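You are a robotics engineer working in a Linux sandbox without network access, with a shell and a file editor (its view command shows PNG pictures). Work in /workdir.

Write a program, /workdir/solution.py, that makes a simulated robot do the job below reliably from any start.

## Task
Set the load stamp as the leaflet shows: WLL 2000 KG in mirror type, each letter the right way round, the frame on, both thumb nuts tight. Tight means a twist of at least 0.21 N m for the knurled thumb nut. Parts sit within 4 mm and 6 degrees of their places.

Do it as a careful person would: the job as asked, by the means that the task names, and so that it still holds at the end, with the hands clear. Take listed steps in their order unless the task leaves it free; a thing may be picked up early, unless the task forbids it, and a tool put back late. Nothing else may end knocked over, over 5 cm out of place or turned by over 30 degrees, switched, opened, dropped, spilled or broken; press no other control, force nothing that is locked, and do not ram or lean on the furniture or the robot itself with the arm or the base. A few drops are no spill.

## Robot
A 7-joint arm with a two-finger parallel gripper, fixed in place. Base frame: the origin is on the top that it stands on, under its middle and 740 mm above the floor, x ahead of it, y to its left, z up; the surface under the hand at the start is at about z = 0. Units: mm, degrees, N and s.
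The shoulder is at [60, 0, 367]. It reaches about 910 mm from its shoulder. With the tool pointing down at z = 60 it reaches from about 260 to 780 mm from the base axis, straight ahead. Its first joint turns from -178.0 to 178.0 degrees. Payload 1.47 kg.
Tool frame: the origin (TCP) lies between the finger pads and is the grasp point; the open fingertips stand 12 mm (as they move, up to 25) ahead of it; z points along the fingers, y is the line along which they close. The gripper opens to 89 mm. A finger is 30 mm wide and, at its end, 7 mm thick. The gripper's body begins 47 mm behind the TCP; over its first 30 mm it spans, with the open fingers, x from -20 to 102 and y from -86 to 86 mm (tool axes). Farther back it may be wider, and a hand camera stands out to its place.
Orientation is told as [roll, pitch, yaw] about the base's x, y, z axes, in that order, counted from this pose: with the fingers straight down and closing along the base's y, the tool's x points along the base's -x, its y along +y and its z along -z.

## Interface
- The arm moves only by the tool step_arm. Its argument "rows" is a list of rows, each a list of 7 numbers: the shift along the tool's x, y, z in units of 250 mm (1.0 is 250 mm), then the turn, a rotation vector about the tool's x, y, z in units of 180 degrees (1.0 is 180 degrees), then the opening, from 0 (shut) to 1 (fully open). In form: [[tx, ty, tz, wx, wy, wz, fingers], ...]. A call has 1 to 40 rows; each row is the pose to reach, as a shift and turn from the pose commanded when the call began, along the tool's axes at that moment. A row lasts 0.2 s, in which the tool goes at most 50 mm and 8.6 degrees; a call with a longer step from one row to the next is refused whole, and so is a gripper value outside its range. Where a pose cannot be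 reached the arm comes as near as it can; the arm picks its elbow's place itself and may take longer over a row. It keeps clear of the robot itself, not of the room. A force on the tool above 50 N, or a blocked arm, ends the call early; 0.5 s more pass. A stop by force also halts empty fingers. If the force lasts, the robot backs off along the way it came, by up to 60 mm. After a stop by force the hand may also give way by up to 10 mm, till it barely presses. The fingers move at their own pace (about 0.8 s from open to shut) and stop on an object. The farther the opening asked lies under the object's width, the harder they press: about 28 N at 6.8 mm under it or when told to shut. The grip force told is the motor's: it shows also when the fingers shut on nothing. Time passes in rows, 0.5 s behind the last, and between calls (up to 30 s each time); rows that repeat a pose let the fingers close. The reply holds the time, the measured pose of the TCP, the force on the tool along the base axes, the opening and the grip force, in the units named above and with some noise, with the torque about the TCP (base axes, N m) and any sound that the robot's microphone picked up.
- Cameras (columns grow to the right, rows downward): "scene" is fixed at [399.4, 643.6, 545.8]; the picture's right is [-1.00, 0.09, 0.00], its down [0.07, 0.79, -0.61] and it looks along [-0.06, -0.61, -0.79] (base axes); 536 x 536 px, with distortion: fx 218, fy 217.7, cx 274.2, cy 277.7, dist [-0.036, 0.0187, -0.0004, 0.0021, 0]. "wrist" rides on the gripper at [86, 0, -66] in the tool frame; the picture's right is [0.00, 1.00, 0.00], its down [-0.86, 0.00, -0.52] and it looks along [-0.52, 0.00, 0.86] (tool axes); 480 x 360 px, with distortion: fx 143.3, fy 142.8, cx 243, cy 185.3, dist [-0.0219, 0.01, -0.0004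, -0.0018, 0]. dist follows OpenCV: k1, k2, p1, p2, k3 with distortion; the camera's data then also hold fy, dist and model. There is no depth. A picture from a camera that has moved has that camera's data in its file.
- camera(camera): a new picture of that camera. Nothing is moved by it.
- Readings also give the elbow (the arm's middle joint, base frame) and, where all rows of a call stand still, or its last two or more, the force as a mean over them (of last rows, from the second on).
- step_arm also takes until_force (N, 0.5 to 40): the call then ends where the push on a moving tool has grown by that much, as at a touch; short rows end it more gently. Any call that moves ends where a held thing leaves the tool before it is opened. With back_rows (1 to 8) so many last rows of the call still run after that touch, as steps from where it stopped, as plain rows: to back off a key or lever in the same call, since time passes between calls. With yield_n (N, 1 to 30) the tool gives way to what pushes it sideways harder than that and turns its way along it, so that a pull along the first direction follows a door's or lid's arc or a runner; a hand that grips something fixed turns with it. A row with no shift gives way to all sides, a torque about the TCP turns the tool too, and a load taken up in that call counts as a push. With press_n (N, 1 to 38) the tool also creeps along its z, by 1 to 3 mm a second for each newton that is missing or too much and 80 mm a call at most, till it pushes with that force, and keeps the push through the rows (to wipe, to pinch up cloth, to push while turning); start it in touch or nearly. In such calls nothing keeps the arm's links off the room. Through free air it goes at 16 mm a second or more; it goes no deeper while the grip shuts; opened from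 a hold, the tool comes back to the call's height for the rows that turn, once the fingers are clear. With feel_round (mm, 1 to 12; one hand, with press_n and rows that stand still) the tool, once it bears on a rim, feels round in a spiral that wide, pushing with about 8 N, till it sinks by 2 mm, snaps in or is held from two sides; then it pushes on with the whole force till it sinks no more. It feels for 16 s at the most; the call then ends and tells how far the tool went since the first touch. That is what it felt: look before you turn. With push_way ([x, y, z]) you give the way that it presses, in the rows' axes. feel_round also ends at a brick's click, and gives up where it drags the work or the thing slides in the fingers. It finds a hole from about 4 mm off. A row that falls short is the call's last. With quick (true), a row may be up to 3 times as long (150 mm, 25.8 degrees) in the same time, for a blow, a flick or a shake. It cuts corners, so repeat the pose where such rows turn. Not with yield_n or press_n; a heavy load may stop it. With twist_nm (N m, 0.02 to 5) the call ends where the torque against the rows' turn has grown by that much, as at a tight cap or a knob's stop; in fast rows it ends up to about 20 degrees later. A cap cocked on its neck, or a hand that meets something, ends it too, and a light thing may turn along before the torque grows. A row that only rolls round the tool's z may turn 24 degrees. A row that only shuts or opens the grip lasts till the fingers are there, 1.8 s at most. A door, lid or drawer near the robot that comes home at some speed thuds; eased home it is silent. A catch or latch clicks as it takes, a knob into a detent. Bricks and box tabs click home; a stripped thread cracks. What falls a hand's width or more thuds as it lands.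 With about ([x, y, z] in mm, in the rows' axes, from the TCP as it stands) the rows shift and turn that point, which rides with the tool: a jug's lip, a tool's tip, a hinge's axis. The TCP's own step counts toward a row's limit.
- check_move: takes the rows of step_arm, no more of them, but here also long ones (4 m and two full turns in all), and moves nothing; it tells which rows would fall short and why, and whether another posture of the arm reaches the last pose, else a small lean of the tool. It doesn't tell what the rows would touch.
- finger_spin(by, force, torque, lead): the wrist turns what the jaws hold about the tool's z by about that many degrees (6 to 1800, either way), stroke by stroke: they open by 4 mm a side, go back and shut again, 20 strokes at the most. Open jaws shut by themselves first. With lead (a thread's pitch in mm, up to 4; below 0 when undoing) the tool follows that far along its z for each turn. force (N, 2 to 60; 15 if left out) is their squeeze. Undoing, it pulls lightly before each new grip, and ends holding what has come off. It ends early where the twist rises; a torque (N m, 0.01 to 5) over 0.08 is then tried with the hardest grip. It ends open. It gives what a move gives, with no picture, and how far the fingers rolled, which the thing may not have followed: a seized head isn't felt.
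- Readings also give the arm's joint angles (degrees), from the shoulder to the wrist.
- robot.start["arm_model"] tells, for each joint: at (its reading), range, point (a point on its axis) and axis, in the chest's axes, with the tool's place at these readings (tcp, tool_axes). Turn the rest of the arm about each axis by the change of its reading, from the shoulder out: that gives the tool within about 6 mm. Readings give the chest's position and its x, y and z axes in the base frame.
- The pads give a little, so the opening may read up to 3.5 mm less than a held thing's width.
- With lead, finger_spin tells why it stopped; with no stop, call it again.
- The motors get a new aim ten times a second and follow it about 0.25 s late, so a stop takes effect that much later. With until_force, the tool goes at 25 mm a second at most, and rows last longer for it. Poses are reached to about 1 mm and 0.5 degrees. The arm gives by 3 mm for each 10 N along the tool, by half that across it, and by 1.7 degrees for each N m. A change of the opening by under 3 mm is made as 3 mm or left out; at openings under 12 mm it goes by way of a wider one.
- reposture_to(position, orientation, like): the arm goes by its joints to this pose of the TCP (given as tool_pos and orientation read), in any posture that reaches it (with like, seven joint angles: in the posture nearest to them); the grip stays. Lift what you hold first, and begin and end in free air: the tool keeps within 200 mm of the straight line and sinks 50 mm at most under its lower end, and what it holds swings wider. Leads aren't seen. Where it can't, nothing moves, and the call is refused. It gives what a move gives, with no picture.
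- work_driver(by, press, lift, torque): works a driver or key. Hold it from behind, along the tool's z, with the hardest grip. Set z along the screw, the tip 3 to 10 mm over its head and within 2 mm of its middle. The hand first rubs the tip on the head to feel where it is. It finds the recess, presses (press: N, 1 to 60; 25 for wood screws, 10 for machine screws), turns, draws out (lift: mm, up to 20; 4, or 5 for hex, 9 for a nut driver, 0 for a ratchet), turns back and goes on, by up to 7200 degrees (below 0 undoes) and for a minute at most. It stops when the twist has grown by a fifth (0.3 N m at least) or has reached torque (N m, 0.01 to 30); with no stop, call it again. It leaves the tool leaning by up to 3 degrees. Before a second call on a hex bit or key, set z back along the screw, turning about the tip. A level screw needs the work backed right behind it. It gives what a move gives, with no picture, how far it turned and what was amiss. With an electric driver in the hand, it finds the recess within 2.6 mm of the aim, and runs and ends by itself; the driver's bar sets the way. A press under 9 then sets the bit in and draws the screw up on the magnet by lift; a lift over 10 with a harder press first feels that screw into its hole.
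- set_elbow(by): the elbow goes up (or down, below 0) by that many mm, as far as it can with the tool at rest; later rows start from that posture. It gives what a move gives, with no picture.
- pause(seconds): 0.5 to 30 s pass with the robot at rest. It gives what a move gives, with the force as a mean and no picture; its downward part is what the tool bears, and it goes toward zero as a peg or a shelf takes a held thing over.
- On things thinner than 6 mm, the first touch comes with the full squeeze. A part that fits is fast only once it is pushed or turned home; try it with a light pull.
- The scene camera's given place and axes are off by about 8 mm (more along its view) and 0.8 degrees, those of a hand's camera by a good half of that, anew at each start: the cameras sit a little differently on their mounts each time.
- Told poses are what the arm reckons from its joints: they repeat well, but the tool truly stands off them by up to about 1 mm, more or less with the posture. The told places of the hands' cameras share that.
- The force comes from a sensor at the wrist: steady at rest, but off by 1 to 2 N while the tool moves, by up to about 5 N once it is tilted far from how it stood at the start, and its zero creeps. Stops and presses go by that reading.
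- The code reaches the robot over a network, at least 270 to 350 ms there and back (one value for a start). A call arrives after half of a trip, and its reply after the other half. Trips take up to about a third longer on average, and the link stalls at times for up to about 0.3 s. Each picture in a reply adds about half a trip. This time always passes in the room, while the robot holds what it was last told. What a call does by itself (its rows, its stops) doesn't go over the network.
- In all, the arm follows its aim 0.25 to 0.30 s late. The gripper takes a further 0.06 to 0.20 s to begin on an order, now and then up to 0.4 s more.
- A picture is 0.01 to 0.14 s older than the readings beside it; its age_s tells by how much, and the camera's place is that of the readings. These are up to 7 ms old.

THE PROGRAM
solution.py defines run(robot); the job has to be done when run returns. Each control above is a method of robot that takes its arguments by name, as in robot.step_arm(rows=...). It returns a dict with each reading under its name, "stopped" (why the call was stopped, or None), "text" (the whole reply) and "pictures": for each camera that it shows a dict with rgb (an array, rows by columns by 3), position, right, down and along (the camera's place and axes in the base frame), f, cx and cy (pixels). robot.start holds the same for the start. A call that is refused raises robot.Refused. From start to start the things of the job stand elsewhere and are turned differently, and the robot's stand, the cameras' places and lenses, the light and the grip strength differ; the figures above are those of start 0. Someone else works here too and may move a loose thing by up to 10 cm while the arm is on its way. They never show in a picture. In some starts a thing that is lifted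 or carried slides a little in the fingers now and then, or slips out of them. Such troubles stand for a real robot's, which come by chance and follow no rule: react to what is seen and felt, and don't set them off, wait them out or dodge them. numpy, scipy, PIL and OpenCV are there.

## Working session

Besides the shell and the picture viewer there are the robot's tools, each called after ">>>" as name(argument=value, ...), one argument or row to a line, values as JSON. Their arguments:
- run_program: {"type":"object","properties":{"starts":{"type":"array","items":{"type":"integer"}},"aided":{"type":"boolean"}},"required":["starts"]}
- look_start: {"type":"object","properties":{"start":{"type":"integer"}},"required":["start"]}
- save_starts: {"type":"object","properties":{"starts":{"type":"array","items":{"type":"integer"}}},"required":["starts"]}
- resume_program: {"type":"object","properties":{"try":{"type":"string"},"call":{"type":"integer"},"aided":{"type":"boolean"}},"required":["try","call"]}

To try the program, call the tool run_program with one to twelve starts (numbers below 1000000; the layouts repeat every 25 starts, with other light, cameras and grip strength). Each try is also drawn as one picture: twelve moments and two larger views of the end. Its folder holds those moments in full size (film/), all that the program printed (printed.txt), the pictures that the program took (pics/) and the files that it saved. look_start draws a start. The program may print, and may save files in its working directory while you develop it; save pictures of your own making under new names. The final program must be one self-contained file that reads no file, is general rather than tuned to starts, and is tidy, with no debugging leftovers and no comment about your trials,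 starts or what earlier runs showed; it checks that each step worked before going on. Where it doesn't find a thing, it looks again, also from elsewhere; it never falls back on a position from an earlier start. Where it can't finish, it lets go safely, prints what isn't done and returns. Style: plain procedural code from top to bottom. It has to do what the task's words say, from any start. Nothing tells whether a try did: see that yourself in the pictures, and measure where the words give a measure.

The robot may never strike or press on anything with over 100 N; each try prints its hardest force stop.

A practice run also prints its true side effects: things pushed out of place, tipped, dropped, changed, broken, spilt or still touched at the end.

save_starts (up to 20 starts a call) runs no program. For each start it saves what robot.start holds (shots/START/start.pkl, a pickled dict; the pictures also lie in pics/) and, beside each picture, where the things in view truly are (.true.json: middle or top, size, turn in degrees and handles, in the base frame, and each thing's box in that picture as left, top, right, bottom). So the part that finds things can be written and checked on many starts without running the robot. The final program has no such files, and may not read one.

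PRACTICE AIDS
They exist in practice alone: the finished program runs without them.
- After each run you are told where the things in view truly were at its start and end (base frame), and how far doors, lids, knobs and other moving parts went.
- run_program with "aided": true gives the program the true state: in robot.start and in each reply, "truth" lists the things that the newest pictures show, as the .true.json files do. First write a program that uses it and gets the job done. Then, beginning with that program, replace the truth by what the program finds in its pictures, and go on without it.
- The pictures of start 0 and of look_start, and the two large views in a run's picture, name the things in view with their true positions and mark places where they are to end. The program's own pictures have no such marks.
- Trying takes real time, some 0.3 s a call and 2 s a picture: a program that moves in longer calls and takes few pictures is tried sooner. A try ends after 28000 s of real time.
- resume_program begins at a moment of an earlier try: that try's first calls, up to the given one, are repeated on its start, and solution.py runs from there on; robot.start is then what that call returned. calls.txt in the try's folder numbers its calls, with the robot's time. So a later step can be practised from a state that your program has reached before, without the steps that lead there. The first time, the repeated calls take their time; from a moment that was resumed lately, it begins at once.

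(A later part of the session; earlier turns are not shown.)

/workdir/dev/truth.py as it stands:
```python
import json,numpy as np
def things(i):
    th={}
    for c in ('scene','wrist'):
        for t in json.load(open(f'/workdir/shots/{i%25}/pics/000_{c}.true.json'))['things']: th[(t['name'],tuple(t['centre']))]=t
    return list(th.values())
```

```bash
cd /workdir; cat src/80_job.py dev/log.py dev/main.py dev/off.py; cat build.sh
```

```text
# ---------------------------------------------------------------- setting the line

def on_holder(x, z):
    return world.holder["pose"] @ shift(x, 0, z)


def slot(n):
    """How far along the holder the middle of the line's nth block belongs."""
    return POCKET_END - sum(WIDTH[kind] for kind in LINE[:n]) - WIDTH[LINE[n]] / 2


def follow_holder(views, reaches=(4, 2, 1.5)):
    """Fits the holder anew, with all that is set on it; tells whether the views agree with it."""
    before = world.holder["pose"]
    agreeing = fit_edges([world.holder], views, reaches, (3, 3, 0, 0, 0, 2))
    if agreeing < 16 * len(views):
        world.holder["pose"] = before
    for thing in world.things:
        if thing.get("set"):
            thing["pose"] = world.holder["pose"] @ inv(before) @ thing["pose"]
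    return agreeing >= 16 * len(views)


def measure_holder():
    """Looks at the holder from both ends, after seeking it from higher up if it is not where it was."""
    for attempt in range(2):
        if follow_holder(look_down(world.holder["pose"], [(-70, 0), (70, 0)], 190), (8, 4, 2, 1.5)):
            return
        before = world.holder["pose"]
        views = look_down(before, [(-120, 0), (120, 0)], 330)
        change = match_patches("holder", views, at(before), 200, HOLDER_TOP)[0] @ inv(before)
        for thing in world.things:
            if thing.get("set") or thing is world.holder:
                thing["pose"] = change @ thing["pose"]
    raise Trouble("the holder is not to be seen")


def block_at_hand(kind, place):
    """A standing block of the kind and a grasp for setting it; blocks that lie or stand badly are shifted first."""
    for _ in range(8):
        if not loose(kind):
            search(kind)
        options = [(block, setting_grasp(block, place)) for block in loose(kind)]
        block, grasp = min(options, key=lambda option: option[1]["cost"] if option[1] else np.inf)
        if (grasp and grasp["cost"] < 9) or not any(shift_block(block) for block, _ in options):
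            break
    if not grasp:
        raise Trouble(f"the fingers cannot get at the {kind}")
    return block, grasp


def sink_into_pocket(x, spiral):
    """Feels the held block into the pocket if it bears on the rim."""
    for _ in range(2):
        if height_over(on_holder(x, POCKET_FLOOR)) > 2.5:
            move(arm.aim, rest=10, press_n=8, feel_round=spiral)
    if abs(height_over(on_holder(x, POCKET_FLOOR))) > 2.5:
        raise Trouble(f"the {arm.held['kind']} does not go into the pocket")


def push_home(block, x, hand):
    """Pushes a block along the pocket with the shut fingers, till it meets the one before it."""
    behind = x - WIDTH[block["kind"]] / 2 - FINGER_WIDTH / 2

    def pusher(beyond):
        return on_holder(behind + beyond, HOLDER_TOP + 2.5 + tip(0)) @ hand

    move(pusher(-GAP - 9), until_force=6)
    grip(0)
    left = touch(pusher(5), 4, 7.5)
    move(pusher(-8), shift(0, 0, 60) @ pusher(-8))
    if abs(left - 5) > 2.5:
        forget(block)
        raise Trouble(f"the {block['kind']} does not close up to the line")


def close_line(block, x, hand):
    """Takes the last block anew on the holder's top, slides it up to the line and presses it into its gap."""
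    hold = shift(-5, 0, 11 + tip(BODY)) @ hand
    move(block["pose"] @ hold)
    arm.width = grip(0)
    arm.held, arm.hold = block, hold
    move(shift(0, 0, 2) @ arm.aim)
    touch(on_holder(x + 8, HOLDER_TOP + 2) @ hold, 2.5, 15)
    touch(shift(0, 0, POCKET_FLOOR - HOLDER_TOP - 5) @ arm.aim, 5, 5)
    sink_into_pocket(x, 2)
    release(on_holder(x, POCKET_FLOOR))
    move(shift(0, 0, 60) @ arm.aim)


def set_block(n):
    """Sets the nth block a little short of its place and closes it up."""
    last, x = n == len(LINE) - 1, slot(n)
    landing = (-POCKET_END - 11, HOLDER_TOP) if last else (x - GAP, POCKET_FLOOR)
    block, grasp = block_at_hand(LINE[n], on_holder(*landing))
    pick_up(block, grasp)
    travel(shift(0, 0, 65) @ on_holder(*landing) @ arm.hold)
    if not follow_holder([snap()]):
        measure_holder()
        travel(shift(0, 0, 65) @ on_holder(*landing) @ arm.hold)
    hand = shift(-at(arm.hold)) @ arm.hold
    if lower_onto(on_holder(*landing), expected=17) > 12:
        raise Trouble(f"something is in the way of the {block['kind']}")
    if not last:
        sink_into_pocket(landing[0], 3)
    release(on_holder(*landing))
    (close_line if last else push_home)(block, x, hand)
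    block["pose"] = on_holder(x, POCKET_FLOOR)
    grip(WIDE)
    if not is_there(block):
        confirm(block)
    block["set"] = True


# ---------------------------------------------------------------- the frame

def find_frame():
    """Finds the frame, however it lies: first round the place where it was, then in a wider ring."""
    frame = world.frame
    forget(frame)
    grip(WIDE)
    around, views = shift(at(frame["pose"])[:2], 0), []
    for spots in ([(0, 0)], [(-170, -170), (170, -170), (170, 170), (-170, 170)]):
        views += look_down(around, spots, 330)
        pose, share = match_patches("frame", views, at(around), 300, REST_TOP, range(0, 180, 3))
        if share > 0.35:
            frame["pose"] = shift(0, 0, REST_TOP) @ pose
            if measure_frame():
                world.things.append(frame)
                return
    raise Trouble("the frame is not to be found")


def measure_frame():
    """Fits the frame's place, height and tilt to new pictures; tells whether they agree."""
    views = look_down(shift(0, 0, -at(world.frame["pose"])[2]) @ world.frame["pose"], [(-80, 0), (80, 0)], 190)
    return fit_edges([world.frame], views, (14, 8, 4, 2, 1.5), (9, 9, 9, 3, 3, 5)) > 100


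def nearer_way_round(place):
    """The place for the held frame, either end first, that the arm reaches more easily."""
    places = np.array([place, place @ turn(Z, 180)])
    joints, costs = reach_for(places @ arm.hold, obstacles([arm.held], 0))
    return places[(costs + abs(joints[:, 6] - arm.joints[6]) / 200).argmin()]


def measure_frame_in_hand():
    frame = arm.held
    agreeing = fit_edges([frame], [snap()], (16, 10, 5, 2, 1.5), (6, 0, 4, 0, 4, 0), shift(-at(arm.pose)) @ arm.pose)
    if agreeing < 25:
        raise Trouble("the frame does not sit square in the fingers")
    arm.hold = inv(frame["pose"]) @ arm.pose


def put_frame_on():
    frame = world.frame
    grip(WIDE)
    measure_holder()
    if not known("frame"):
        find_frame()
    options = list(itertools.product((0, 180), (0, -12, 12), (-1, 1.7)))
    holds = np.array([shift(side, 0, low + tip(FRAME_WIDTH)) @ turn(Z, flip) @ DOWN for flip, side, low in options])
    costs = np.array([abs(side) / 8 + low for _, side, low in options])
    grasps = best_grasps(frame, holds, FRAME_WIDTH, costs, np.array(options)[:, 0])
    if not grasps:
        raise Trouble("the fingers cannot get at the frame")
    pick_up(frame, grasps[0])
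    seat = nearer_way_round(on_holder(0, HOLDER_TOP))
    travel(shift(0, 0, 50) @ seat @ arm.hold)
    for yaw in (0, 0.5, -0.5, 0, 1, -1):
        move(shift(0, 0, 32) @ seat @ arm.hold, rest=1)
        measure_frame_in_hand()
        move(shift(0, 0, 25) @ seat @ turn(Z, yaw) @ arm.hold, rest=1)
        touch(seat @ turn(Z, yaw) @ arm.hold, 3, 3)
        if height_over(seat) > 18:
            move(arm.aim, rest=10, press_n=8, feel_round=2)
        if height_over(seat) < 18:
            touch(shift(0, 0, -height_over(seat)) @ arm.aim, 8, 3)
            break
    else:
        raise Trouble("the frame does not go onto the studs")
    release(frame["pose"])
    move(shift(0, 0, 70) @ arm.aim)
    grip(WIDE)
    if not measure_frame() or length(apply(inv(seat) @ frame["pose"], [(STUD_AT, 0, 0), (-STUD_AT, 0, 0)]) - [(STUD_AT, 0, 0), (-STUD_AT, 0, 0)]).max() > 3:
        raise Trouble("the frame is not seated")
    frame["pose"], frame["set"] = seat, True


# ---------------------------------------------------------------- the nuts

def over_stud(x, z, hold):
    """The easiest clear way for a nut in this hold to sit on the stud, and the arm's posture for it."""
    places = np.array([on_holder(x, z) @ turn(Z, yaw) for yaw in range(0, 360, 30)])
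    others = obstacles(known("nut"), 0)
    joints, costs = reach_for(places @ hold, others)
    costs += np.where(hand_room(places @ hold, NUT_WIDTH, NUT_WIDTH + 12, others) > 1, abs(joints[:, 6]) / 100, np.inf)
    if costs.min() == np.inf:
        raise Trouble("the stud is out of reach")
    return places[costs.argmin()], joints[costs.argmin()]


def put_nut_on(x):
    """Drops a nut over the stud at x, down to where the thread begins."""
    if not loose("nut"):
        search("nut")
    nut = min(loose("nut"), key=lambda nut: length(at(nut["pose"]) - at(on_holder(x, 0))))
    options = list(itertools.product(range(0, 360, 20), (0, -20, 20), (0, -4, 4), (3, 6)))
    holds = np.array([turn(Z, yaw) @ shift(side, 0, low + abs(tilt) / 4) @ turn(Y, tilt) @ shift(0, 0, tip(NUT_WIDTH)) @ DOWN
                      for yaw, tilt, side, low in options])
    costs = np.array([abs(tilt) / 10 + abs(side) / 4 + low / 5 for _, tilt, side, low in options])
    grasps = best_grasps(nut, holds, NUT_WIDTH, costs, np.arange(len(holds)) // 6)
    if not grasps:
        raise Trouble("the fingers cannot get at the nut")
    pick_up(nut, grasps[0])
    place, joints = over_stud(x, THREAD_TOP, arm.hold)
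    travel(shift(0, 0, 50) @ place @ arm.hold, joints)
    lower_onto(place, expected=17)
    if height_over(place) > 2.5:
        move(arm.aim, rest=10, press_n=6, feel_round=4)
    if abs(height_over(place)) > 3:
        raise Trouble("the nut does not go onto the stud")
    release(place)
    nut["set"] = True
    move(shift(0, 0, 50) @ arm.aim)


def twist_held(nut):
    """Grips the nut hard and turns it on till it resists; tells the twist that it then bears, in N m."""
    move(arm.aim, rest=3)
    idle = arm.reply["torque"][2]
    grip(0)
    move(arm.aim @ turn(Z, 24), spin=1, twist_nm=TIGHTEN_TO, rest=3)
    twist = arm.reply["torque"][2] - idle
    grip(NUT_WIDTH + 12)
    return twist


def tighten_nut(x):
    nut = min(known("nut"), key=lambda nut: length(at(nut["pose"]) - at(on_holder(x, NUT_SEAT))))
    hold = shift(0, 0, 4 + tip(NUT_WIDTH)) @ DOWN
    grip(NUT_WIDTH + 12)
    for call in range(10):
        place, joints = over_stud(x, at(nut["pose"])[2], hold)
        if not call:
            travel(shift(0, 0, 45) @ place @ hold, joints)
        yaw = yaw_of(arm.aim @ inv(hold)) - yaw_of(place)
        move(place @ turn(Z, yaw) @ hold, until_force=6)
        top = at(arm.pose)[2]
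        note(arm.robot.finger_spin(by=1440, force=25, torque=TIGHTEN_TO, lead=NUT_PITCH), True)
        arm.opening = arm.reply["opening"]
        nut["pose"] = on_holder(x, max(NUT_SEAT, at(nut["pose"])[2] - top + at(arm.pose)[2]))
        if arm.reply["stopped"]:
            break
    twist = twist_held(nut)
    print("twist", twist, at(nut["pose"])[2])
    move(shift(0, 0, 60) @ arm.aim)


# ---------------------------------------------------------------- the job

def insist(step, *arguments):
    """Does a step; after a trouble it frees the hand and begins the step again, a few times."""
    for attempt in range(8):
        try:
            return step(*arguments)
        except Trouble as trouble:
            print(f"Trying again: {trouble}.")
            reason = trouble
            let_go()
    raise reason


def steps():
    return ([(f"block {n + 1} ({kind})", set_block, n) for n, kind in enumerate(LINE)] + [("the frame", put_frame_on)]
            + [(f"the {name} nut", step, x) for name, x in (("first", STUD_AT), ("second", -STUD_AT))
               for step in (put_nut_on, tighten_nut)])


def run(robot):
    learn_arm(robot)
    survey()
    for name, *step in steps():
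        insist(*step)

# ---- dev only: logging
import pickle, time
np.set_printoptions(suppress=True,precision=2,linewidth=170)
KIND={'letter w block':'W','letter l block':'L','blank block':'blank','figure two block':'2','zero block':'0','kilogram block':'KG','figure four block':'4','letter t block':'T','knurled thumb nut':'nut','clamp frame':'frame','type holder':'holder','frame rest':'rest','type board':'board','leaflet':'leaflet'}
LOG=open('log.txt','w',buffering=1); CALLS=[0]
def log(*a): print(*a,file=LOG)
class Logged:
    def __init__(s,r): s.r=r; s.truth=r.start.get('truth')
    def __getattr__(s,n):
        f=getattr(s.r,n)
        if n in('start','Refused'): return f
        def call(**k):
            import sys
            who=[]; fr=sys._getframe(1)
            while fr and len(who)<4: who.append(fr.f_code.co_name); fr=fr.f_back
            try: r=f(**k)
            except s.r.Refused as e:
                CALLS[0]+=1; log(CALLS[0],n,'REFUSED',e); raise
            CALLS[0]+=1
            a={x:y for x,y in k.items() if x not in('rows','position','orientation','like')}
            if 'tool_pos' in r:
                H=world.holder['pose'] if hasattr(world,'holder') else np.eye(4)
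                P=shift(r['tool_pos']); P[:3,:3]=Rotation.from_euler('xyz',r['orientation'],degrees=True).as_matrix(); P=inv(H)@P
                F=np.array(r.get('mean force',r['wrist_force']))@H[:3,:3]; T=np.array(r['torque'])@H[:3,:3]
                extra=[l for l in r['text'].split('\n') if l.split(':')[0] not in('t','tool_pos','orientation','wrist_force','mean force','torque','opening','grip_force','joint angles','elbow','chest position','chest axes',"joints allow a turn about the tool's z of") and l.strip()]
                log(CALLS[0],f"t{r['t']:.0f}",'<'.join(who[::1][:3]),n if n!='step_arm' else len(k['rows']),a or '','uvz',at(P).round(1),'rpy',Rotation.from_matrix(P[:3,:3]).as_euler('xyz',degrees=True).round(1),'F',F.round(1),'T',T.round(2),'op',r['opening'],'|',' / '.join(extra)[:330])
            else: log(CALLS[0],'<'.join(who[:3]),n,a)
            if r.get('truth'): s.truth=r['truth']
            return r
        return call
def checkpoint(tag):
    pickle.dump((dict(vars(world)),{k:v for k,v in vars(arm).items() if k not in('robot','reply')}),open(f'state_{tag}.pkl','wb')); log('CHECKPOINT',tag,'call',CALLS[0])
def restore(robot,f):
    w,a=pickle.load(open(f,'rb')); vars(world).update(w); vars(arm).update(a); arm.robot=robot; note(robot.start)
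def truth(*ks):
    H=world.holder['pose']
    for t in arm.robot.truth or []:
        if KIND[t['name']] in ks: log('   TRUE',KIND[t['name']],apply(inv(H),[t['centre']])[0].round(1),'yaw',round((t['yaw']-yaw_of(H)+180)%360-180),'tilt',t['tilt'],t['foot_top_z'],{k:v for k,v in t.items() if k not in('name','centre','yaw','tilt','foot_top_z','size','box')} )
RESUME=None
try: RESUME=open('/workdir/dev/resume.txt').read().split() or None
except FileNotFoundError: pass
def spy(name,show):
    f=globals()[name]
    def g(*a,**k):
        t0=time.process_time(); r=f(*a,**k); log('  ##',name,show(r,*a,**k),f'{time.process_time()-t0:.1f}s'); return r
    globals()[name]=g
def rel(P): p=inv(world.holder['pose'])@P; return f"uvz{at(p).round(1)} yaw{yaw_of(p):.0f} lean{lean_of(p):.0f}"
def desc(t): return t and f"{t['kind']} {rel(t['pose'])} s{t.get('score',0):.0f}"
spy('inspect',lambda r,s,p:f"{s} {apply(inv(world.holder['pose']),[p])[0].round()} -> {desc(r)}")
spy('is_there',lambda r,t:f"{desc(t)} {r}")
spy('fit_edges',lambda r,T,V,reaches,*a,**k:f"{r} {len(V)}v "+(desc(T[0]) if T and T[0]['kind']!='holder' else str(at(T[0]['pose']).round(2))+f" {yaw_of(T[0]['pose']):.2f}") if T else '')
_fit=fit_edges
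def fit_edges(T,*a,**k):
    return (_fit if T and T[0]['kind'] not in WIDTH else _fit.__closure__[0].cell_contents)(T,*a,**k)
_agree=agreement
def agreement(kind,poses,clues,shifts=np.zeros((1,2))):
    r=_agree(kind,poses,clues,shifts)
    if len(shifts)==289: log('  ## agreement',r.max().round(),shifts[r.argmax()])
    return r
spy('plan_shift',lambda r,b:f"{desc(b)} -> "+(f"w{r[0]['width']:.0f} cost{r[0]['cost']:.1f} tilt{lean_of(b['pose']@r[0]['hold'],-Z):.0f} to {rel(r[1])} tilt{lean_of(r[1]@r[0]['hold'],-Z):.0f}" if r else 'None'))
spy('setting_grasp',lambda r,b,p:f"{desc(b)} -> "+(f"cost{r['cost']:.1f} side{at(r['hold'])[0]}" if r else 'None'))
spy('height_over',lambda r,p:f"{r:.1f}")
spy('touch',lambda r,*a,**k:f"{r:.1f}")
_print=print
def print(*a,**k):
    _print(*a,**k)
    if 'file' not in k: _print('PRINT',*a,file=LOG)
_snap=snap; VIEWS=[]
def snap():
    v=_snap(); VIEWS.append((CALLS[0],v.told,v.lens,v.gap,v.rgb.astype(np.uint8)))
    if arm.held: truth(arm.held['kind']); log('   HELD',desc(arm.held))
    return v
def run(robot):
    robot=Logged(robot); learn_arm(robot) if not RESUME else None
    try:
        first=0
        if RESUME: restore(robot,f'/workdir/runs/{RESUME[0]}/state_{RESUME[1]}.pkl'); first=int(RESUME[1])
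        else: survey()
        for k,(name,*step) in list(enumerate(steps()))[first:]:
            checkpoint(k); log('STEP',name); insist(*step)
            grip(WIDE); _snap(); truth(*KIND.values()) if k in (8,9,13) else truth(LINE[k] if k<9 else 'nut')
    except Exception:
        import traceback; print(traceback.format_exc()[-900:])
    finally: pickle.dump(VIEWS,open('views.pkl','wb'))
import glob,pickle,sys,time
sys.path.insert(0,'/workdir/dev')
for f in sorted(glob.glob('/workdir/src/*.py')): exec(compile(open(f).read(),f,'exec'))
from truth import things as true_things
np.set_printoptions(suppress=True,precision=2,linewidth=170)
KIND={'letter w block':'W','letter l block':'L','blank block':'blank','figure two block':'2','zero block':'0','kilogram block':'KG','figure four block':'4','letter t block':'T','knurled thumb nut':'nut','clamp frame':'frame','type holder':'holder','frame rest':'rest','type board':'board','leaflet':'leaflet'}
def from_truth(T):
    out=[]
    for t in T:
        k=KIND[t['name']]; P=flat(*t['centre'][:2],t['yaw'],t['foot_top_z'][0])
        if k=='holder': P=P@shift(0,-49.4,0)
        out.append(dict(kind=k,pose=P,tilt=t['tilt'],true=t))
    H=[t for t in out if t['kind']=='holder'][0]['pose']
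    if not any(t['kind']=='leaflet' for t in out): out.append(dict(kind='leaflet',pose=H@shift(20,300,0),tilt=0))
    return out
def fake(i):
    learn_arm(SimpleNamespace(start=pickle.load(open(f'/workdir/shots/{i%25}/start.pkl','rb'))))
DATA={int(f.split('start')[1].split('/')[0]):f for f in sorted(glob.glob('/workdir/runs/01[234]_start*/data.pkl'))}
def save(f,im): cv2.imwrite(f,np.ascontiguousarray(np.clip(im,0,255).astype(np.uint8)[...,::-1]) if im.ndim==3 else np.clip(im,0,255).astype(np.uint8))
def load(i):
    d=pickle.load(open(DATA[i],'rb')); fake(i)
    V=[SimpleNamespace(**dict(v,rgb=np.float32(v['rgb']))) for v in d['views']]
    world.mount=np.eye(4); world.things=[]; world.unseen=0; world.views=[]
    world.lens_in_hand=inv(V[0].tool)@V[0].told
    T=from_truth(d['truth'])
    return V,T
def tiles(t,k,f='/workdir/tmp/a.png'):
    t=[np.dstack([x]*3) if x.ndim==2 else x for x in t]
    while len(t)%k: t.append(t[0]*0)
    save(f,np.vstack([np.hstack(t[r*k:r*k+k]) for r in range(len(t)//k)]))
def of(T,k): return [t for t in T if t['kind']==k]
def err(P,T,k):
    e=min([inv(t['pose'])@P for t in of(T,k)],key=lambda e:length(at(e)[:2])); return np.r_[at(e)[:2],(yaw_of(e)+90)%180-90].round(1)
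def big(i):
    V,T=load(i)
    hi=[v for v in V if v.tag=='high']; mid=[v for v in V if v.tag in('high','mid')]
    c=np.mean([eye_of(v) for v in hi],0)
    _,rgb,seen=mosaic(hi,c*[1,1,0],400,8); ch=chroma(rgb)[seen]; world.wood=np.median(ch[ch[:,1]<np.median(ch[:,1])+0.05],0)
    H,s=match_patches('holder',hi,c,500,22); F,f=match_patches('frame',hi,at(H),400,26,range(0,180,3))
    y=round(yaw_of(H))
    L,l=match_patches('leaflet',mid,at(H@shift(0,300,0)),160,0,range(y-16,y+17,2))
    B=[match_patches('board',mid,at(H@shift(u,0,0)),160,9,range(y-45,y+46,2))[0] for u in(-300,300)]
    world.things=[dict(kind='holder',pose=H),dict(kind='frame',pose=shift(0,0,21)@F),dict(kind='leaflet',pose=L)]+[dict(kind='board',pose=b) for b in B]
    return V,T
def ready(i):
    V,T=load(i); c=pickle.load(open(f'/workdir/tmp/cal{i}.pkl','rb')); world.mount,world.things,world.wood=c['mount'],c['things'],c['wood']
    for t in T: t['views']=[v for v in V if v.tag==('close',t.get('true',{}).get('name'),tuple(t.get('true',{}).get('centre',())))]
    return V,T
#!/bin/bash
cd /workdir; cat src/*.py "$@" > solution.py; python3 -m py_compile solution.py && wc -l solution.py
```

```bash
cd /workdir; ls runs/016_start0; grep -n "CHECKPOINT\|PRINT" runs/016_start0/log.txt; sed -n '/CHECKPOINT 0/,$p' runs/016_start0/log.txt | cut -c1-260 | head -60
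```

```text
calls.txt
film
film.png
log.txt
pics
printed.txt
solution.py
state_0.pkl
views.pkl
260:CHECKPOINT 0 call 238
292:PRINT Trying again: the W does not close up to the line.
322:PRINT Trying again: the arm refuses a posture (it found no way there; nothing moved).
326:PRINT Trying again: the fingers cannot get at the W.
330:PRINT Trying again: the fingers cannot get at the W.
334:PRINT Trying again: the fingers cannot get at the W.
338:PRINT Trying again: the fingers cannot get at the W.
342:PRINT Trying again: the fingers cannot get at the W.
346:PRINT Trying again: the fingers cannot get at the W.
348:PRINT Traceback (most recent call last):
CHECKPOINT 0 call 238
STEP block 1 (W)
  ## setting_grasp W uvz[315.8 -14.2   9. ] yaw47 lean0 s259 -> cost7.5 side0.0 0.1s
239 t468 move<grip<pick_up 3  uvz [130.7 112.2  92.4] rpy [  5.7 -19.2 -90.7] F [ 0.4 -0.   0.4] T [-0.02  0.05  0.  ] op 37.1 | 
240 t473 travel<pick_up<set_block reposture_to  uvz [316.  -13.8 120.6] rpy [-0.1  0.2 47.2] F [-0.2  0.5  0. ] T [-0.09 -0.04  0.02] op 37.1 | 
241 snap<snap<is_there camera {'camera': 'wrist'}
  ## agreement 198.0 [0 0]
  ## is_there W uvz[315.8 -14.2   9. ] yaw47 lean0 s259 True 0.0s
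242 t476 move<pick_up<set_block 2 {'until_force': 8} uvz [315.8 -14.1  75.1] rpy [ 0.1  0.  47.2] F [-0.2  0.1  0.1] T [-0.03 -0.04  0.02] op 37.1 | 
243 t478 move<touch<g 6 {'until_force': 6} uvz [316.2 -14.8  44.7] rpy [ 0.1  0.  47.2] F [0.3 0.1 0. ] T [-0.03  0.03  0.01] op 37.1 | 
  ## touch 0.9 0.0s
244 t480 move<grip<pick_up 3  uvz [316.2 -14.8  44.8] rpy [ 0.1  0.  47.2] F [0.1 0.1 0.3] T [-0.03 -0.    0.02] op 22.1 | 
245 t482 move<pick_up<set_block 3  uvz [315.3 -15.2 105.3] rpy [ 0.1  0.  47.2] F [-0.1  0.3 -1.8] T [-0.08 -0.01  0.01] op 22.1 | 
246 t485 travel<set_block<insist reposture_to  uvz [ 60.3  -0.1 116. ] rpy [-0.1  0.2  0.1] F [ 0.1  0.4 -1.5] T [-0.08  0.01  0.02] op 22.1 | 
247 snap<snap<set_block camera {'camera': 'wrist'}
   TRUE W [60.9 -0.5 96. ] yaw 0 tilt 0 [80.0, 111.0] {}
   HELD W uvz[60.2 -0.2 79.8] yaw0 lean0 s259
  ## fit_edges 75 1v [324.07 259.93   0.  ] -90.31 0.0s
248 t488 move<lower_onto<set_block 2 {'until_force': 6} uvz [60.4  0.3 71.5] rpy [-0.1  0.2  0.1] F [-0.1  0.1 -1.6] T [-0.03 -0.01  0.02] op 22.1 | 
249 t491 move<touch<g 13 {'until_force': 3} uvz [59.5  0.2 50.8] rpy [-0.1 -0.3  0.1] F [ 0.3 -0.2  0.3] T [-0.04  0.02  0.01] op 22.1 | stopped in row 12: the force on the tool changed by as much as was asked; the commanded pose now lies on the row's line, as
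  ## touch 5.6 0.0s
  ## height_over -0.4 0.0s
  ## height_over -0.4 0.0s
  ## height_over -0.4 0.0s
  ## height_over -0.4 0.0s
250 t493 move<grip<release 3  uvz [59.5  0.2 50.7] rpy [-0.1 -0.3  0.1] F [-0.   0.   0.3] T [-0.02 -0.    0.02] op 34.4 | 
251 t495 move<push_home<set_block 2 {'until_force': 6} uvz [23.5  0.3 50. ] rpy [0.  0.2 0. ] F [-0.2  0.4 -0.2] T [-0.08 -0.03  0.01] op 34.4 | 
252 t498 move<grip<push_home 3  uvz [23.7  0.2 49.9] rpy [0.  0.2 0. ] F [-0.1  0.3 -0.1] T [-0.06 -0.04  0.01] op 0.0 | 
253 t500 move<touch<g 15 {'until_force': 4} uvz [39.1  0.1 50.7] rpy [0.1 0.6 0.1] F [-1.   0.1  0.5] T [-0.06 -0.02  0.01] op 0.0 | stopped in row 11: the force on the tool changed by as much as was asked; the commanded pose now lies on the row's line, as far
254 t502 move<touch<g 7 {'until_force': 4} uvz [39.   0.  50.2] rpy [ 0.   0.1 -0.3] F [-1.6 -0.2 -0.3] T [-0.06 -0.02  0.02] op 0.0 | stopped in row 3: the force on the tool changed by as much as was asked; the commanded pose now lies on the row's line, as fa
  ## touch 14.0 0.0s
255 t504 move<push_home<set_block 3  uvz [ 39.9  -0.2 110.2] rpy [0.1 0.1 0.1] F [-0.3  0.4 -0.2] T [-0.07 -0.06  0.02] op 0.0 | 
PRINT Trying again: the W does not close up to the line.
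256 t505 move<let_go<insist 1  uvz [ 40.2  -0.4 119.1] rpy [0.1 0.1 0.1] F [ 0.3  0.1 -0.1] T [-0.04  0.03  0.02] op 0.0 | 
257 t507 move<grip<search 3  uvz [ 40.   -0.3 119. ] rpy [0.1 0.1 0.1] F [ 0.1  0.2 -0.1] T [-0.05  0.01  0.02] op 88.8 | 
258 t510 travel<look<look_down reposture_to  uvz [130.   16.9 163.6] rpy [ 0.1  0.  90.2] F [-0.5 -0.   0.3] T [-0.02 -0.08  0.01] op 88.8 | 
259 snap<snap<look camera {'camera': 'wrist'}
260 t513 travel<look<look_down reposture_to  uvz [205.2 114.8 162.5] rpy [-0.   0.3 29.9] F [-0.   0.5 -0.1] T [-0.08 -0.01  0.02] op 88.8 | 
261 snap<snap<look camera {'camera': 'wrist'}
262 t516 travel<look<look_down reposture_to  uvz [ 65.2 114.5 161.9] rpy [ 0.   0.1 30.1] F [-0.1  0.2  0.1] T [-0.05 -0.02  0.02] op 88.8 | 
263 snap<snap<look camera {'camera': 'wrist'}
264 t518 travel<look<look_down reposture_to  uvz [ 32.8   5.2 162.4] rpy [-0.   0.1 60.2] F [-0.3  0.2  0.1] T [-0.04 -0.05  0.02] op 88.8 | 
265 snap<snap<look camera {'camera': 'wrist'}
266 t523 travel<look<look_round reposture_to  uvz [ -3.2 -52.3 123.4] rpy [ -0.4  -0.5 -59.9] F [-0.2 -0.   0. ] T [-0.02 -0.03  0.02] op 88.8 | 
267 t527 travel<look<look_round reposture_to  uvz [ -18.  -111.2   88.4] rpy [   0.1   -0.2 -179.8] F [-0.3  0.2  0. ] T [-0.05 -0.03  0.02] op 88.8 | 
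268 snap<snap<look camera {'camera': 'wrist'}
269 t529 travel<look<look_round reposture_to  uvz [-85.4 -79.6 184.7] rpy [   0.2   -0.4 -179. ] F [-0.3  0.3  0.1] T [-0.06 -0.05  0.02] op 88.8 | 
270 t532 travel<look<look_round reposture_to  uvz [-22.8  55.7 217.2] rpy [ 23.3  17.2 -45.5] F [-0.7  0.1 -0.1] T [-0.03 -0.07 -0.05] op 88.8 | 
271 t535 travel<look<look_round reposture_to  uvz [ 32.4 145.  262.3] rpy [  2.3 -52.   85.4] F [-0.8 -0.4 -0.6] T [ 0.11 -0.06 -0.12] op 88.8 | 
272 t538 travel<look<look_round reposture_to  uvz [ 98.8 -84.4 104.9] rpy [ -9.4 -17.7 151.8] F [-0.8  0.4 -0.1] T [-0.06 -0.1  -0.01] op 88.8 | 
273 snap<snap<look camera {'camera': 'wrist'}
274 t542 travel<look<look_round reposture_to  uvz [ 71.  -89.8  96.5] rpy [-19.7  -2.4  60.9] F [ 0.4 -0.1  0. ] T [-0.    0.05  0.02] op 88.8 | 
275 snap<snap<look camera {'camera': 'wrist'}
  ## inspect block [  78. -185.   14.] -> KG uvz[  85.8 -197.6   37. ] yaw1 lean101 s55 10.1s
276 t554 travel<look<look_round reposture_to  uvz [ 71.  -90.  276.7] rpy [-19.5  -2.5  60.9] F [ 0.3 -0.3 -0.7] T [-0.02  0.01  0.01] op 88.8 | 
277 t558 travel<look<look_round reposture_to  uvz [ 75.7 -95.1 273.9] rpy [  6.1  -8.  -60.3] F [ 0.2 -0.1 -0.2] T [-0.01  0.02  0.01] op 88.8 | 
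278 t561 travel<look<look_round reposture_to  uvz [ 76.8 -99.3 268.3] rpy [   0.    0. -180.] F [-0.2  0.1  0. ] T [-0.03 -0.03  0.01] op 88.8 | 
279 t563 travel<look<look_round reposture_to  uvz [ 77.3 -99.   88.2] rpy [   0.1    0.1 -179.9] F [-0.1 -0.  -0.1] T [-0.02 -0.01  0.02] op 88.8 | 
280 snap<snap<look camera {'camera': 'wrist'}
281 t565 travel<look<look_round reposture_to  uvz [  5.1 -25.2 176.3] rpy [  0.   -0.1 179.4] F [-0.2  0.1  0. ] T [-0.03 -0.03  0.01] op 88.8 | 
```

View /workdir/runs/016_start8/film.png

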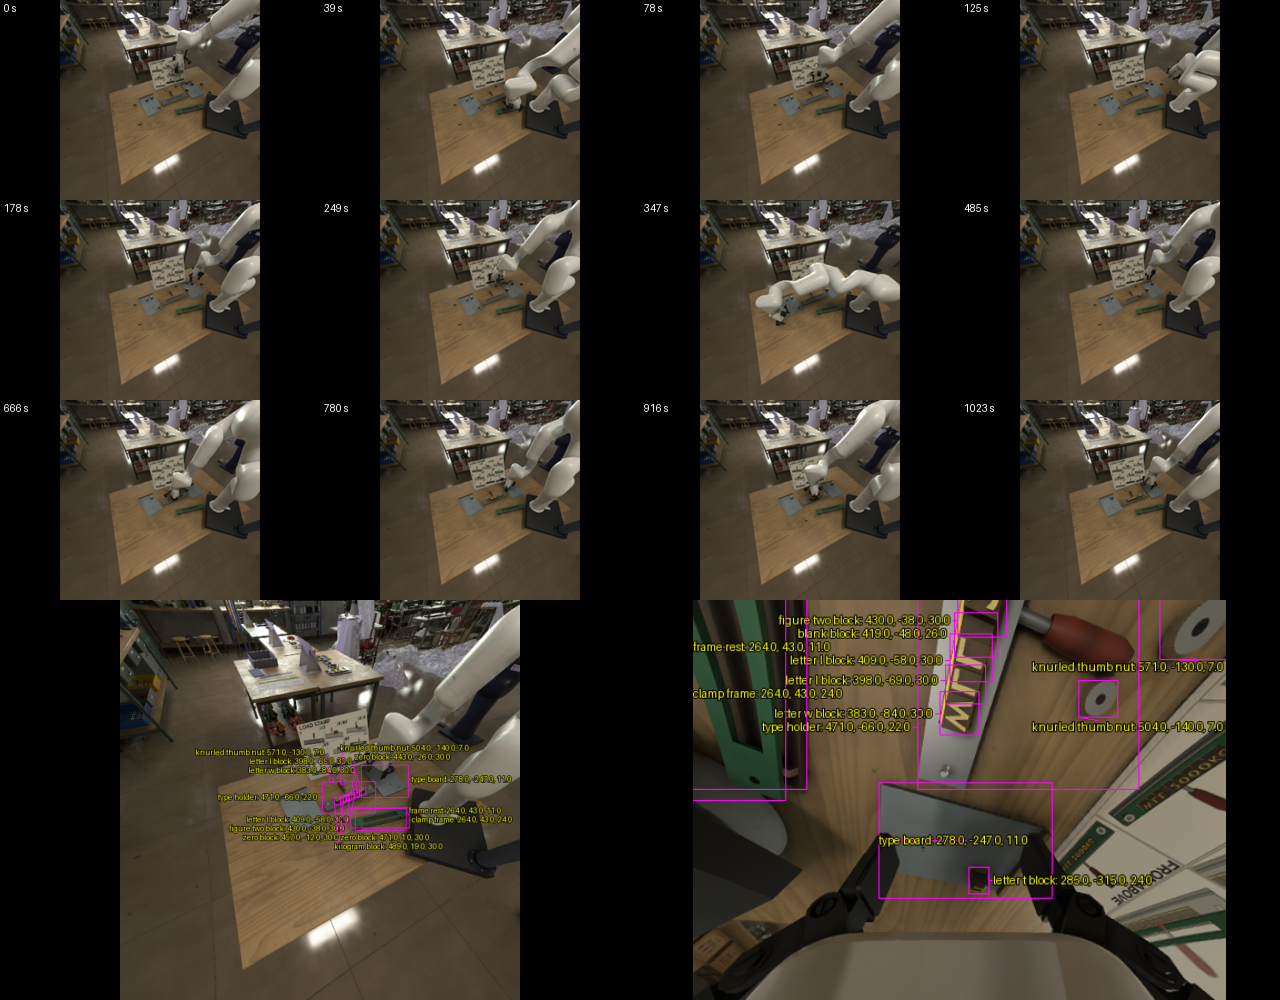

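```bash
cd /workdir; for s in 0 3 8 12; do echo == $s; grep -n "STEP\|PRINT\|touch [-0-9]\|TRUE" runs/016_start$s/log.txt | cut -c1-120 | awk '{printf "%s; ", $0} END{print ""}' | sed 's/[0-9]*: *//g; s/## //g' | cut -c1-3000; done; sed -n '320,326p' runs/016_start0/log.txt | cut -c1-200; grep "inspect" runs/016_start0/log.txt | tail -5
```

```text
== 0
STEP block 1 (W); touch 0.9 0.0s; TRUE W [60.9 -0.5 96. ] yaw 0 tilt 0 [80.0, 111.0] {}; touch 5.6 0.0s; touch 14.0 0.0s; PRINT Trying againthe W does not close up to the line.; PRINT Trying againthe arm refuses a posture (it found no way there; nothing moved).; PRINT Trying againthe fingers cannot get at the W.; PRINT Trying againthe fingers cannot get at the W.; PRINT Trying againthe fingers cannot get at the W.; PRINT Trying againthe fingers cannot get at the W.; PRINT Trying againthe fingers cannot get at the W.; PRINT Trying againthe fingers cannot get at the W.; PRINT Traceback (most recent call last); checkpoint(k); log('STEP',name); insist(*step); 
== 3
STEP block 1 (W); touch 0.8 0.0s; TRUE W [61.1  0.2 95. ] yaw 0 tilt 0 [80.0, 111.0] {}; touch 6.2 0.0s; touch 4.3 0.0s; TRUE W [77.1  0.6 30. ] yaw 0 tilt 0 [15.0, 46.0] {}; STEP block 2 (L); touch 0.8 0.0s; TRUE L [-366.7  213.    15. ] yaw 129 tilt 0 [0.0, 31.0] {}; TRUE L [40.1  0.3 94. ] yaw -1 tilt 0 [79.0, 110.0] {}; touch 6.7 0.0s; touch 4.4 0.0s; TRUE L [-366.6  213.2   15. ] yaw 129 tilt 0 [0.0, 31.0] {}; TRUE L [56.1 -0.1 30. ] yaw 0 tilt 0 [15.0, 46.0] {}; STEP block 3 (L); touch 0.8 0.0s; touch 7.2 0.0s; touch 0.5 0.0s; TRUE L [23.1  0.7 95. ] yaw 0 tilt 0 [80.0, 110.0] {}; TRUE L [56.1 -0.1 30. ] yaw 0 tilt 0 [15.0, 46.0] {}; touch 6.1 0.0s; touch 4.2 0.0s; TRUE L [40.1  0.6 30. ] yaw 0 tilt 0 [15.0, 46.0] {}; TRUE L [56.1  0.2 30. ] yaw 0 tilt 0 [15.0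, 46.0] {}; STEP block 4 (blank); PRINT Trying againno clear way leads to a pose.; PRINT Trying againno clear way leads to a pose.; PRINT Trying againno clear way leads to a pose.; PRINT Trying againno clear way leads to a pose.; PRINT Trying againno clear way leads to a pose.; PRINT Trying againno clear way leads to a pose.; PRINT Trying againno clear way leads to a pose.; PRINT Trying againno clear way leads to a pose.; PRINT Traceback (most recent call last); checkpoint(k); log('STEP',name); insist(*step); 
== 8
STEP block 1 (W); touch 0.5 0.0s; TRUE W [59.7 -0.4 95. ] yaw 0 tilt 0 [80.0, 110.0] {}; touch 6.4 0.0s; touch 5.0 0.0s; TRUE W [76.  1. 30.] yaw 0 tilt 0 [15.0, 46.0] {}; STEP block 2 (L); touch 0.6 0.0s; TRUE L [39.9 -0.4 95. ] yaw 0 tilt 0 [80.0, 111.0] {}; TRUE L [261.3 142.   24. ] yaw -105 tilt 0 [9.0, 40.0] {}; touch 6.0 0.0s; touch 4.8 0.0s; TRUE L [54.8  0.5 30. ] yaw 0 tilt 0 [15.0, 46.0] {}; TRUE L [261.3 141.8  24. ] yaw -105 tilt 0 [9.0, 40.0] {}; STEP block 3 (L); touch 1.0 0.0s; TRUE L [54.8  0.5 30. ] yaw 0 tilt 0 [15.0, 46.0] {}; TRUE L [23.7 -0.1 95. ] yaw 0 tilt 0 [80.0, 110.0] {}; touch 6.3 0.0s; touch 5.7 0.0s; TRUE L [54.1  0.6 30. ] yaw 0 tilt 0 [15.0, 46.0] {}; TRUE L [38.5  0.3 30. ] yaw 0 tilt 0 [15.0, 46.0] {}; STEP block 4 (blank); touch 0.7 0.0s; touch 5.8 0.0s; touch 0.9 0.0s; TRUE blank [10.2 -0.3 89. ] yaw -180 tilt 1 [78.0, 100.0] {}; touch 8.2 0.0s; touch 4.8 0.0s; TRUE blank [25.1 -0.3 26. ] yaw -180 tilt 0 [15.0, 37.0] {}; STEP block 5 (2); touch 1.5 0.0s; TRUE 2 [-5.3 -0.2 92. ] yaw 0 tilt 0 [77.0, 108.0] {}; touch 8.3 0.0s; touch 4.5 0.0s; TRUE 2 [10.1  0.6 30. ] yaw 0 tilt 0 [15.0, 46.0] {}; STEP block 6 (0); touch 0.8 0.0s; TRUE 0 [419.8 -86.9  15. ] yaw 142 tilt 0 [0.0, 31.0] {}; TRUE 0 [-24.6   0.6  95. ] yaw -180 tilt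 0 [80.0, 111.0] {}; TRUE 0 [114.4 163.8  15. ] yaw -58 tilt 0 [0.0, 31.0] {}; touch 5.8 0.0s; touch 4.4 0.0s; TRUE 0 [419.9 -87.5  15. ] yaw 142 tilt 0 [0.0, 31.0] {}; TRUE 0 [-7.5  0.6 30. ] yaw -180 tilt 0 [15.0, 46.0] {}; TRUE 0 [114.6 163.5  15. ] yaw -58 tilt 0 [0.0, 31.0] {}; STEP block 7 (0); touch 0.5 0.0s; TRUE 0 [419.9 -87.5  15. ] yaw 142 tilt 0 [0.0, 31.0] {}; TRUE 0 [-7.5  0.6 30. ] yaw -180 tilt 0 [15.0, 46.0] {}; TRUE 0 [-44.3  -0.   95. ] yaw -180 tilt 0 [79.0, 110.0] {}; touch 6.2 0.0s; touch 3.8 0.0s; TRUE 0 [420.1 -87.4  15. ] yaw 142 tilt 0 [0.0, 31.0] {}; TRUE 0 [-7.9  0.  30. ] yaw -180 tilt 0 [15.0, 46.0] {}; TRUE 0 [-27.    0.4  30. ] yaw -180 tilt 0 [15.0, 46.0] {}; STEP block 8 (0); touch 1.0 0.0s; TRUE 0 [-61.7   0.5  96. ] yaw -180 tilt 0 [80.0, 111.0] {}; TRUE 0 [-7.9  0.  30. ] yaw -180 tilt 0 [15.0, 46.0] {}; TRUE 0 [-27.    0.4  30. ] yaw -180 tilt 0 [15.0, 46.0] {}; touch 5.6 0.0s; touch 4.1 0.0s; TRUE 0 [-45.4   0.   30. ] yaw -180 tilt 0 [15.0, 46.0] {}; TRUE 0 [-7.2  0.8 30. ] yaw -180 tilt 0 [15.0, 46.0] {}; TRUE 0 [-27.    0.4  30. ] yaw -180 tilt 0 [15.0, 46.0] {}; STEP block 9 (KG); touch 0.6 0.0s; TRUE KG [-99.9  -0.3 100. ] yaw 0 tilt 0 [85.0, 116.0] {}; touch 8.9 0.0s; touch 5.4 0.0s; touch 12.3 0.0s; PRINT Trying againthe KG does not go into the pocket.; touch 15.6 0.0s; touch 0.4 0.0s; TRUE KG [-100.6    0.3  103. ] yaw 0 tilt 0 [87.0, 118.0] {}; touch 6.1 0.0s; touch 5.2 0.0s; touch 4.2 0.0s; TRUE W [77.7  0.1 30. ] yaw 0 tilt 0 [15.0, 46.0] {}; TRUE L [56.5 -0.2 30. ] yaw 0 tilt 0 [15.0, 46.0] {}; TRUE L [40.9 -0.4 30. ] yaw 0 tilt 0 [15.0, 46.0] {}; TRUE blank [26.8 -0.6 26. ] yaw 180 tilt 0 [15.0, 37.0] {}; TRUE 2 [11.9 -0.2 30. ] yaw 0 tilt 
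== 12
STEP block 1 (W); touch 0.3 0.0s; TRUE W [59.7  0.6 95. ] yaw 0 tilt 0 [79.0, 110.0] {}; touch 6.6 0.0s; touch 5.6 0.0s; TRUE W [75.1 -0.2 30. ] yaw 0 tilt 0 [15.0, 46.0] {}; STEP block 2 (L); touch 0.8 0.0s; TRUE L [39.9  0.1 95. ] yaw 0 tilt 0 [80.0, 110.0] {}; TRUE L [410.  -86.5  15. ] yaw -179 tilt 0 [0.0, 31.0] {}; touch 6.6 0.0s; touch 4.5 0.0s; TRUE L [55.   0.7 30. ] yaw 0 tilt 0 [15.0, 46.0] {}; TRUE L [411.2 -85.9  15. ] yaw -179 tilt 0 [0.0, 31.0] {}; STEP block 3 (L); touch 1.1 0.0s; touch 5.7 0.0s; touch 0.4 0.0s; TRUE L [55.   0.7 30. ] yaw 0 tilt 0 [15.0, 46.0] {}; TRUE L [23.9  0.4 96. ] yaw 0 tilt 0 [80.0, 111.0] {}; touch 5.8 0.0s; touch 4.8 0.0s; TRUE L [54.8  0.  30. ] yaw 0 tilt 0 [15.0, 46.0] {}; TRUE L [39.6  0.4 30. ] yaw 0 tilt 0 [15.0, 46.0] {}; STEP block 4 (blank); touch 0.8 0.0s; TRUE blank [ 8.5  0.  90. ] yaw 0 tilt 0 [79.0, 102.0] {}; touch 13.3 0.0s; touch 1.8 0.0s; PRINT Trying againthe blank does not close up to the line.; PRINT Trying againthe fingers cannot get at the blank.; PRINT Trying againthe fingers cannot get at the blank.; PRINT Trying againthe fingers cannot get at the blank.; PRINT Trying againthe fingers cannot get at the blank.; PRINT Trying againthe fingers cannot get at the blank.; PRINT Trying againthe fingers cannot get at the blank.; PRINT Trying againthe fingers cannot get at the blank.; PRINT Traceback (most recent call last); checkpoint(k); log('STEP',name); insist(*step); 
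282 t568 travel<look<look_round reposture_to  uvz [405.4  -6.5 168.2] rpy [-0.3 13.4 71.2] F [-0.   0.8  0.1] T [-0.12 -0.    0.03] op 88.8 | 
283 reposture_to REFUSED it found no way there; nothing moved
PRINT Trying again: the arm refuses a posture (it found no way there; nothing moved).
284 t570 move<let_go<insist 1  uvz [404.9  -6.4 168.3] rpy [-0.3 13.4 71.3] F [0.2 0.4 0.2] T [-0.04  0.02  0.02] op 88.8 | 
  ## setting_grasp KG uvz[  85.8 -197.6   37. ] yaw1 lean101 s55 -> None 0.0s
  ## plan_shift KG uvz[  85.8 -197.6   37. ] yaw1 lean101 s55 -> None 2.7s
PRINT Trying again: the fingers cannot get at the W.
  ## inspect block [-229.   24.   14.] -> 4 uvz[-233.3   24.4    9. ] yaw12 lean0 s171 3.2s
  ## inspect nut [-124.  108.   14.] -> nut uvz[-123.9  108.5    0. ] yaw90 lean0 s149 0.5s
  ## inspect block [-10. 168.  14.] -> L uvz[ -9.5 167.1   0. ] yaw172 lean0 s136 3.0s
  ## inspect nut [ 89. 168.  14.] -> nut uvz[ 88.5 168.7   0. ] yaw90 lean0 s148 0.4s
  ## inspect block [  78. -185.   14.] -> KG uvz[  85.8 -197.6   37. ] yaw1 lean101 s55 10.1s
```

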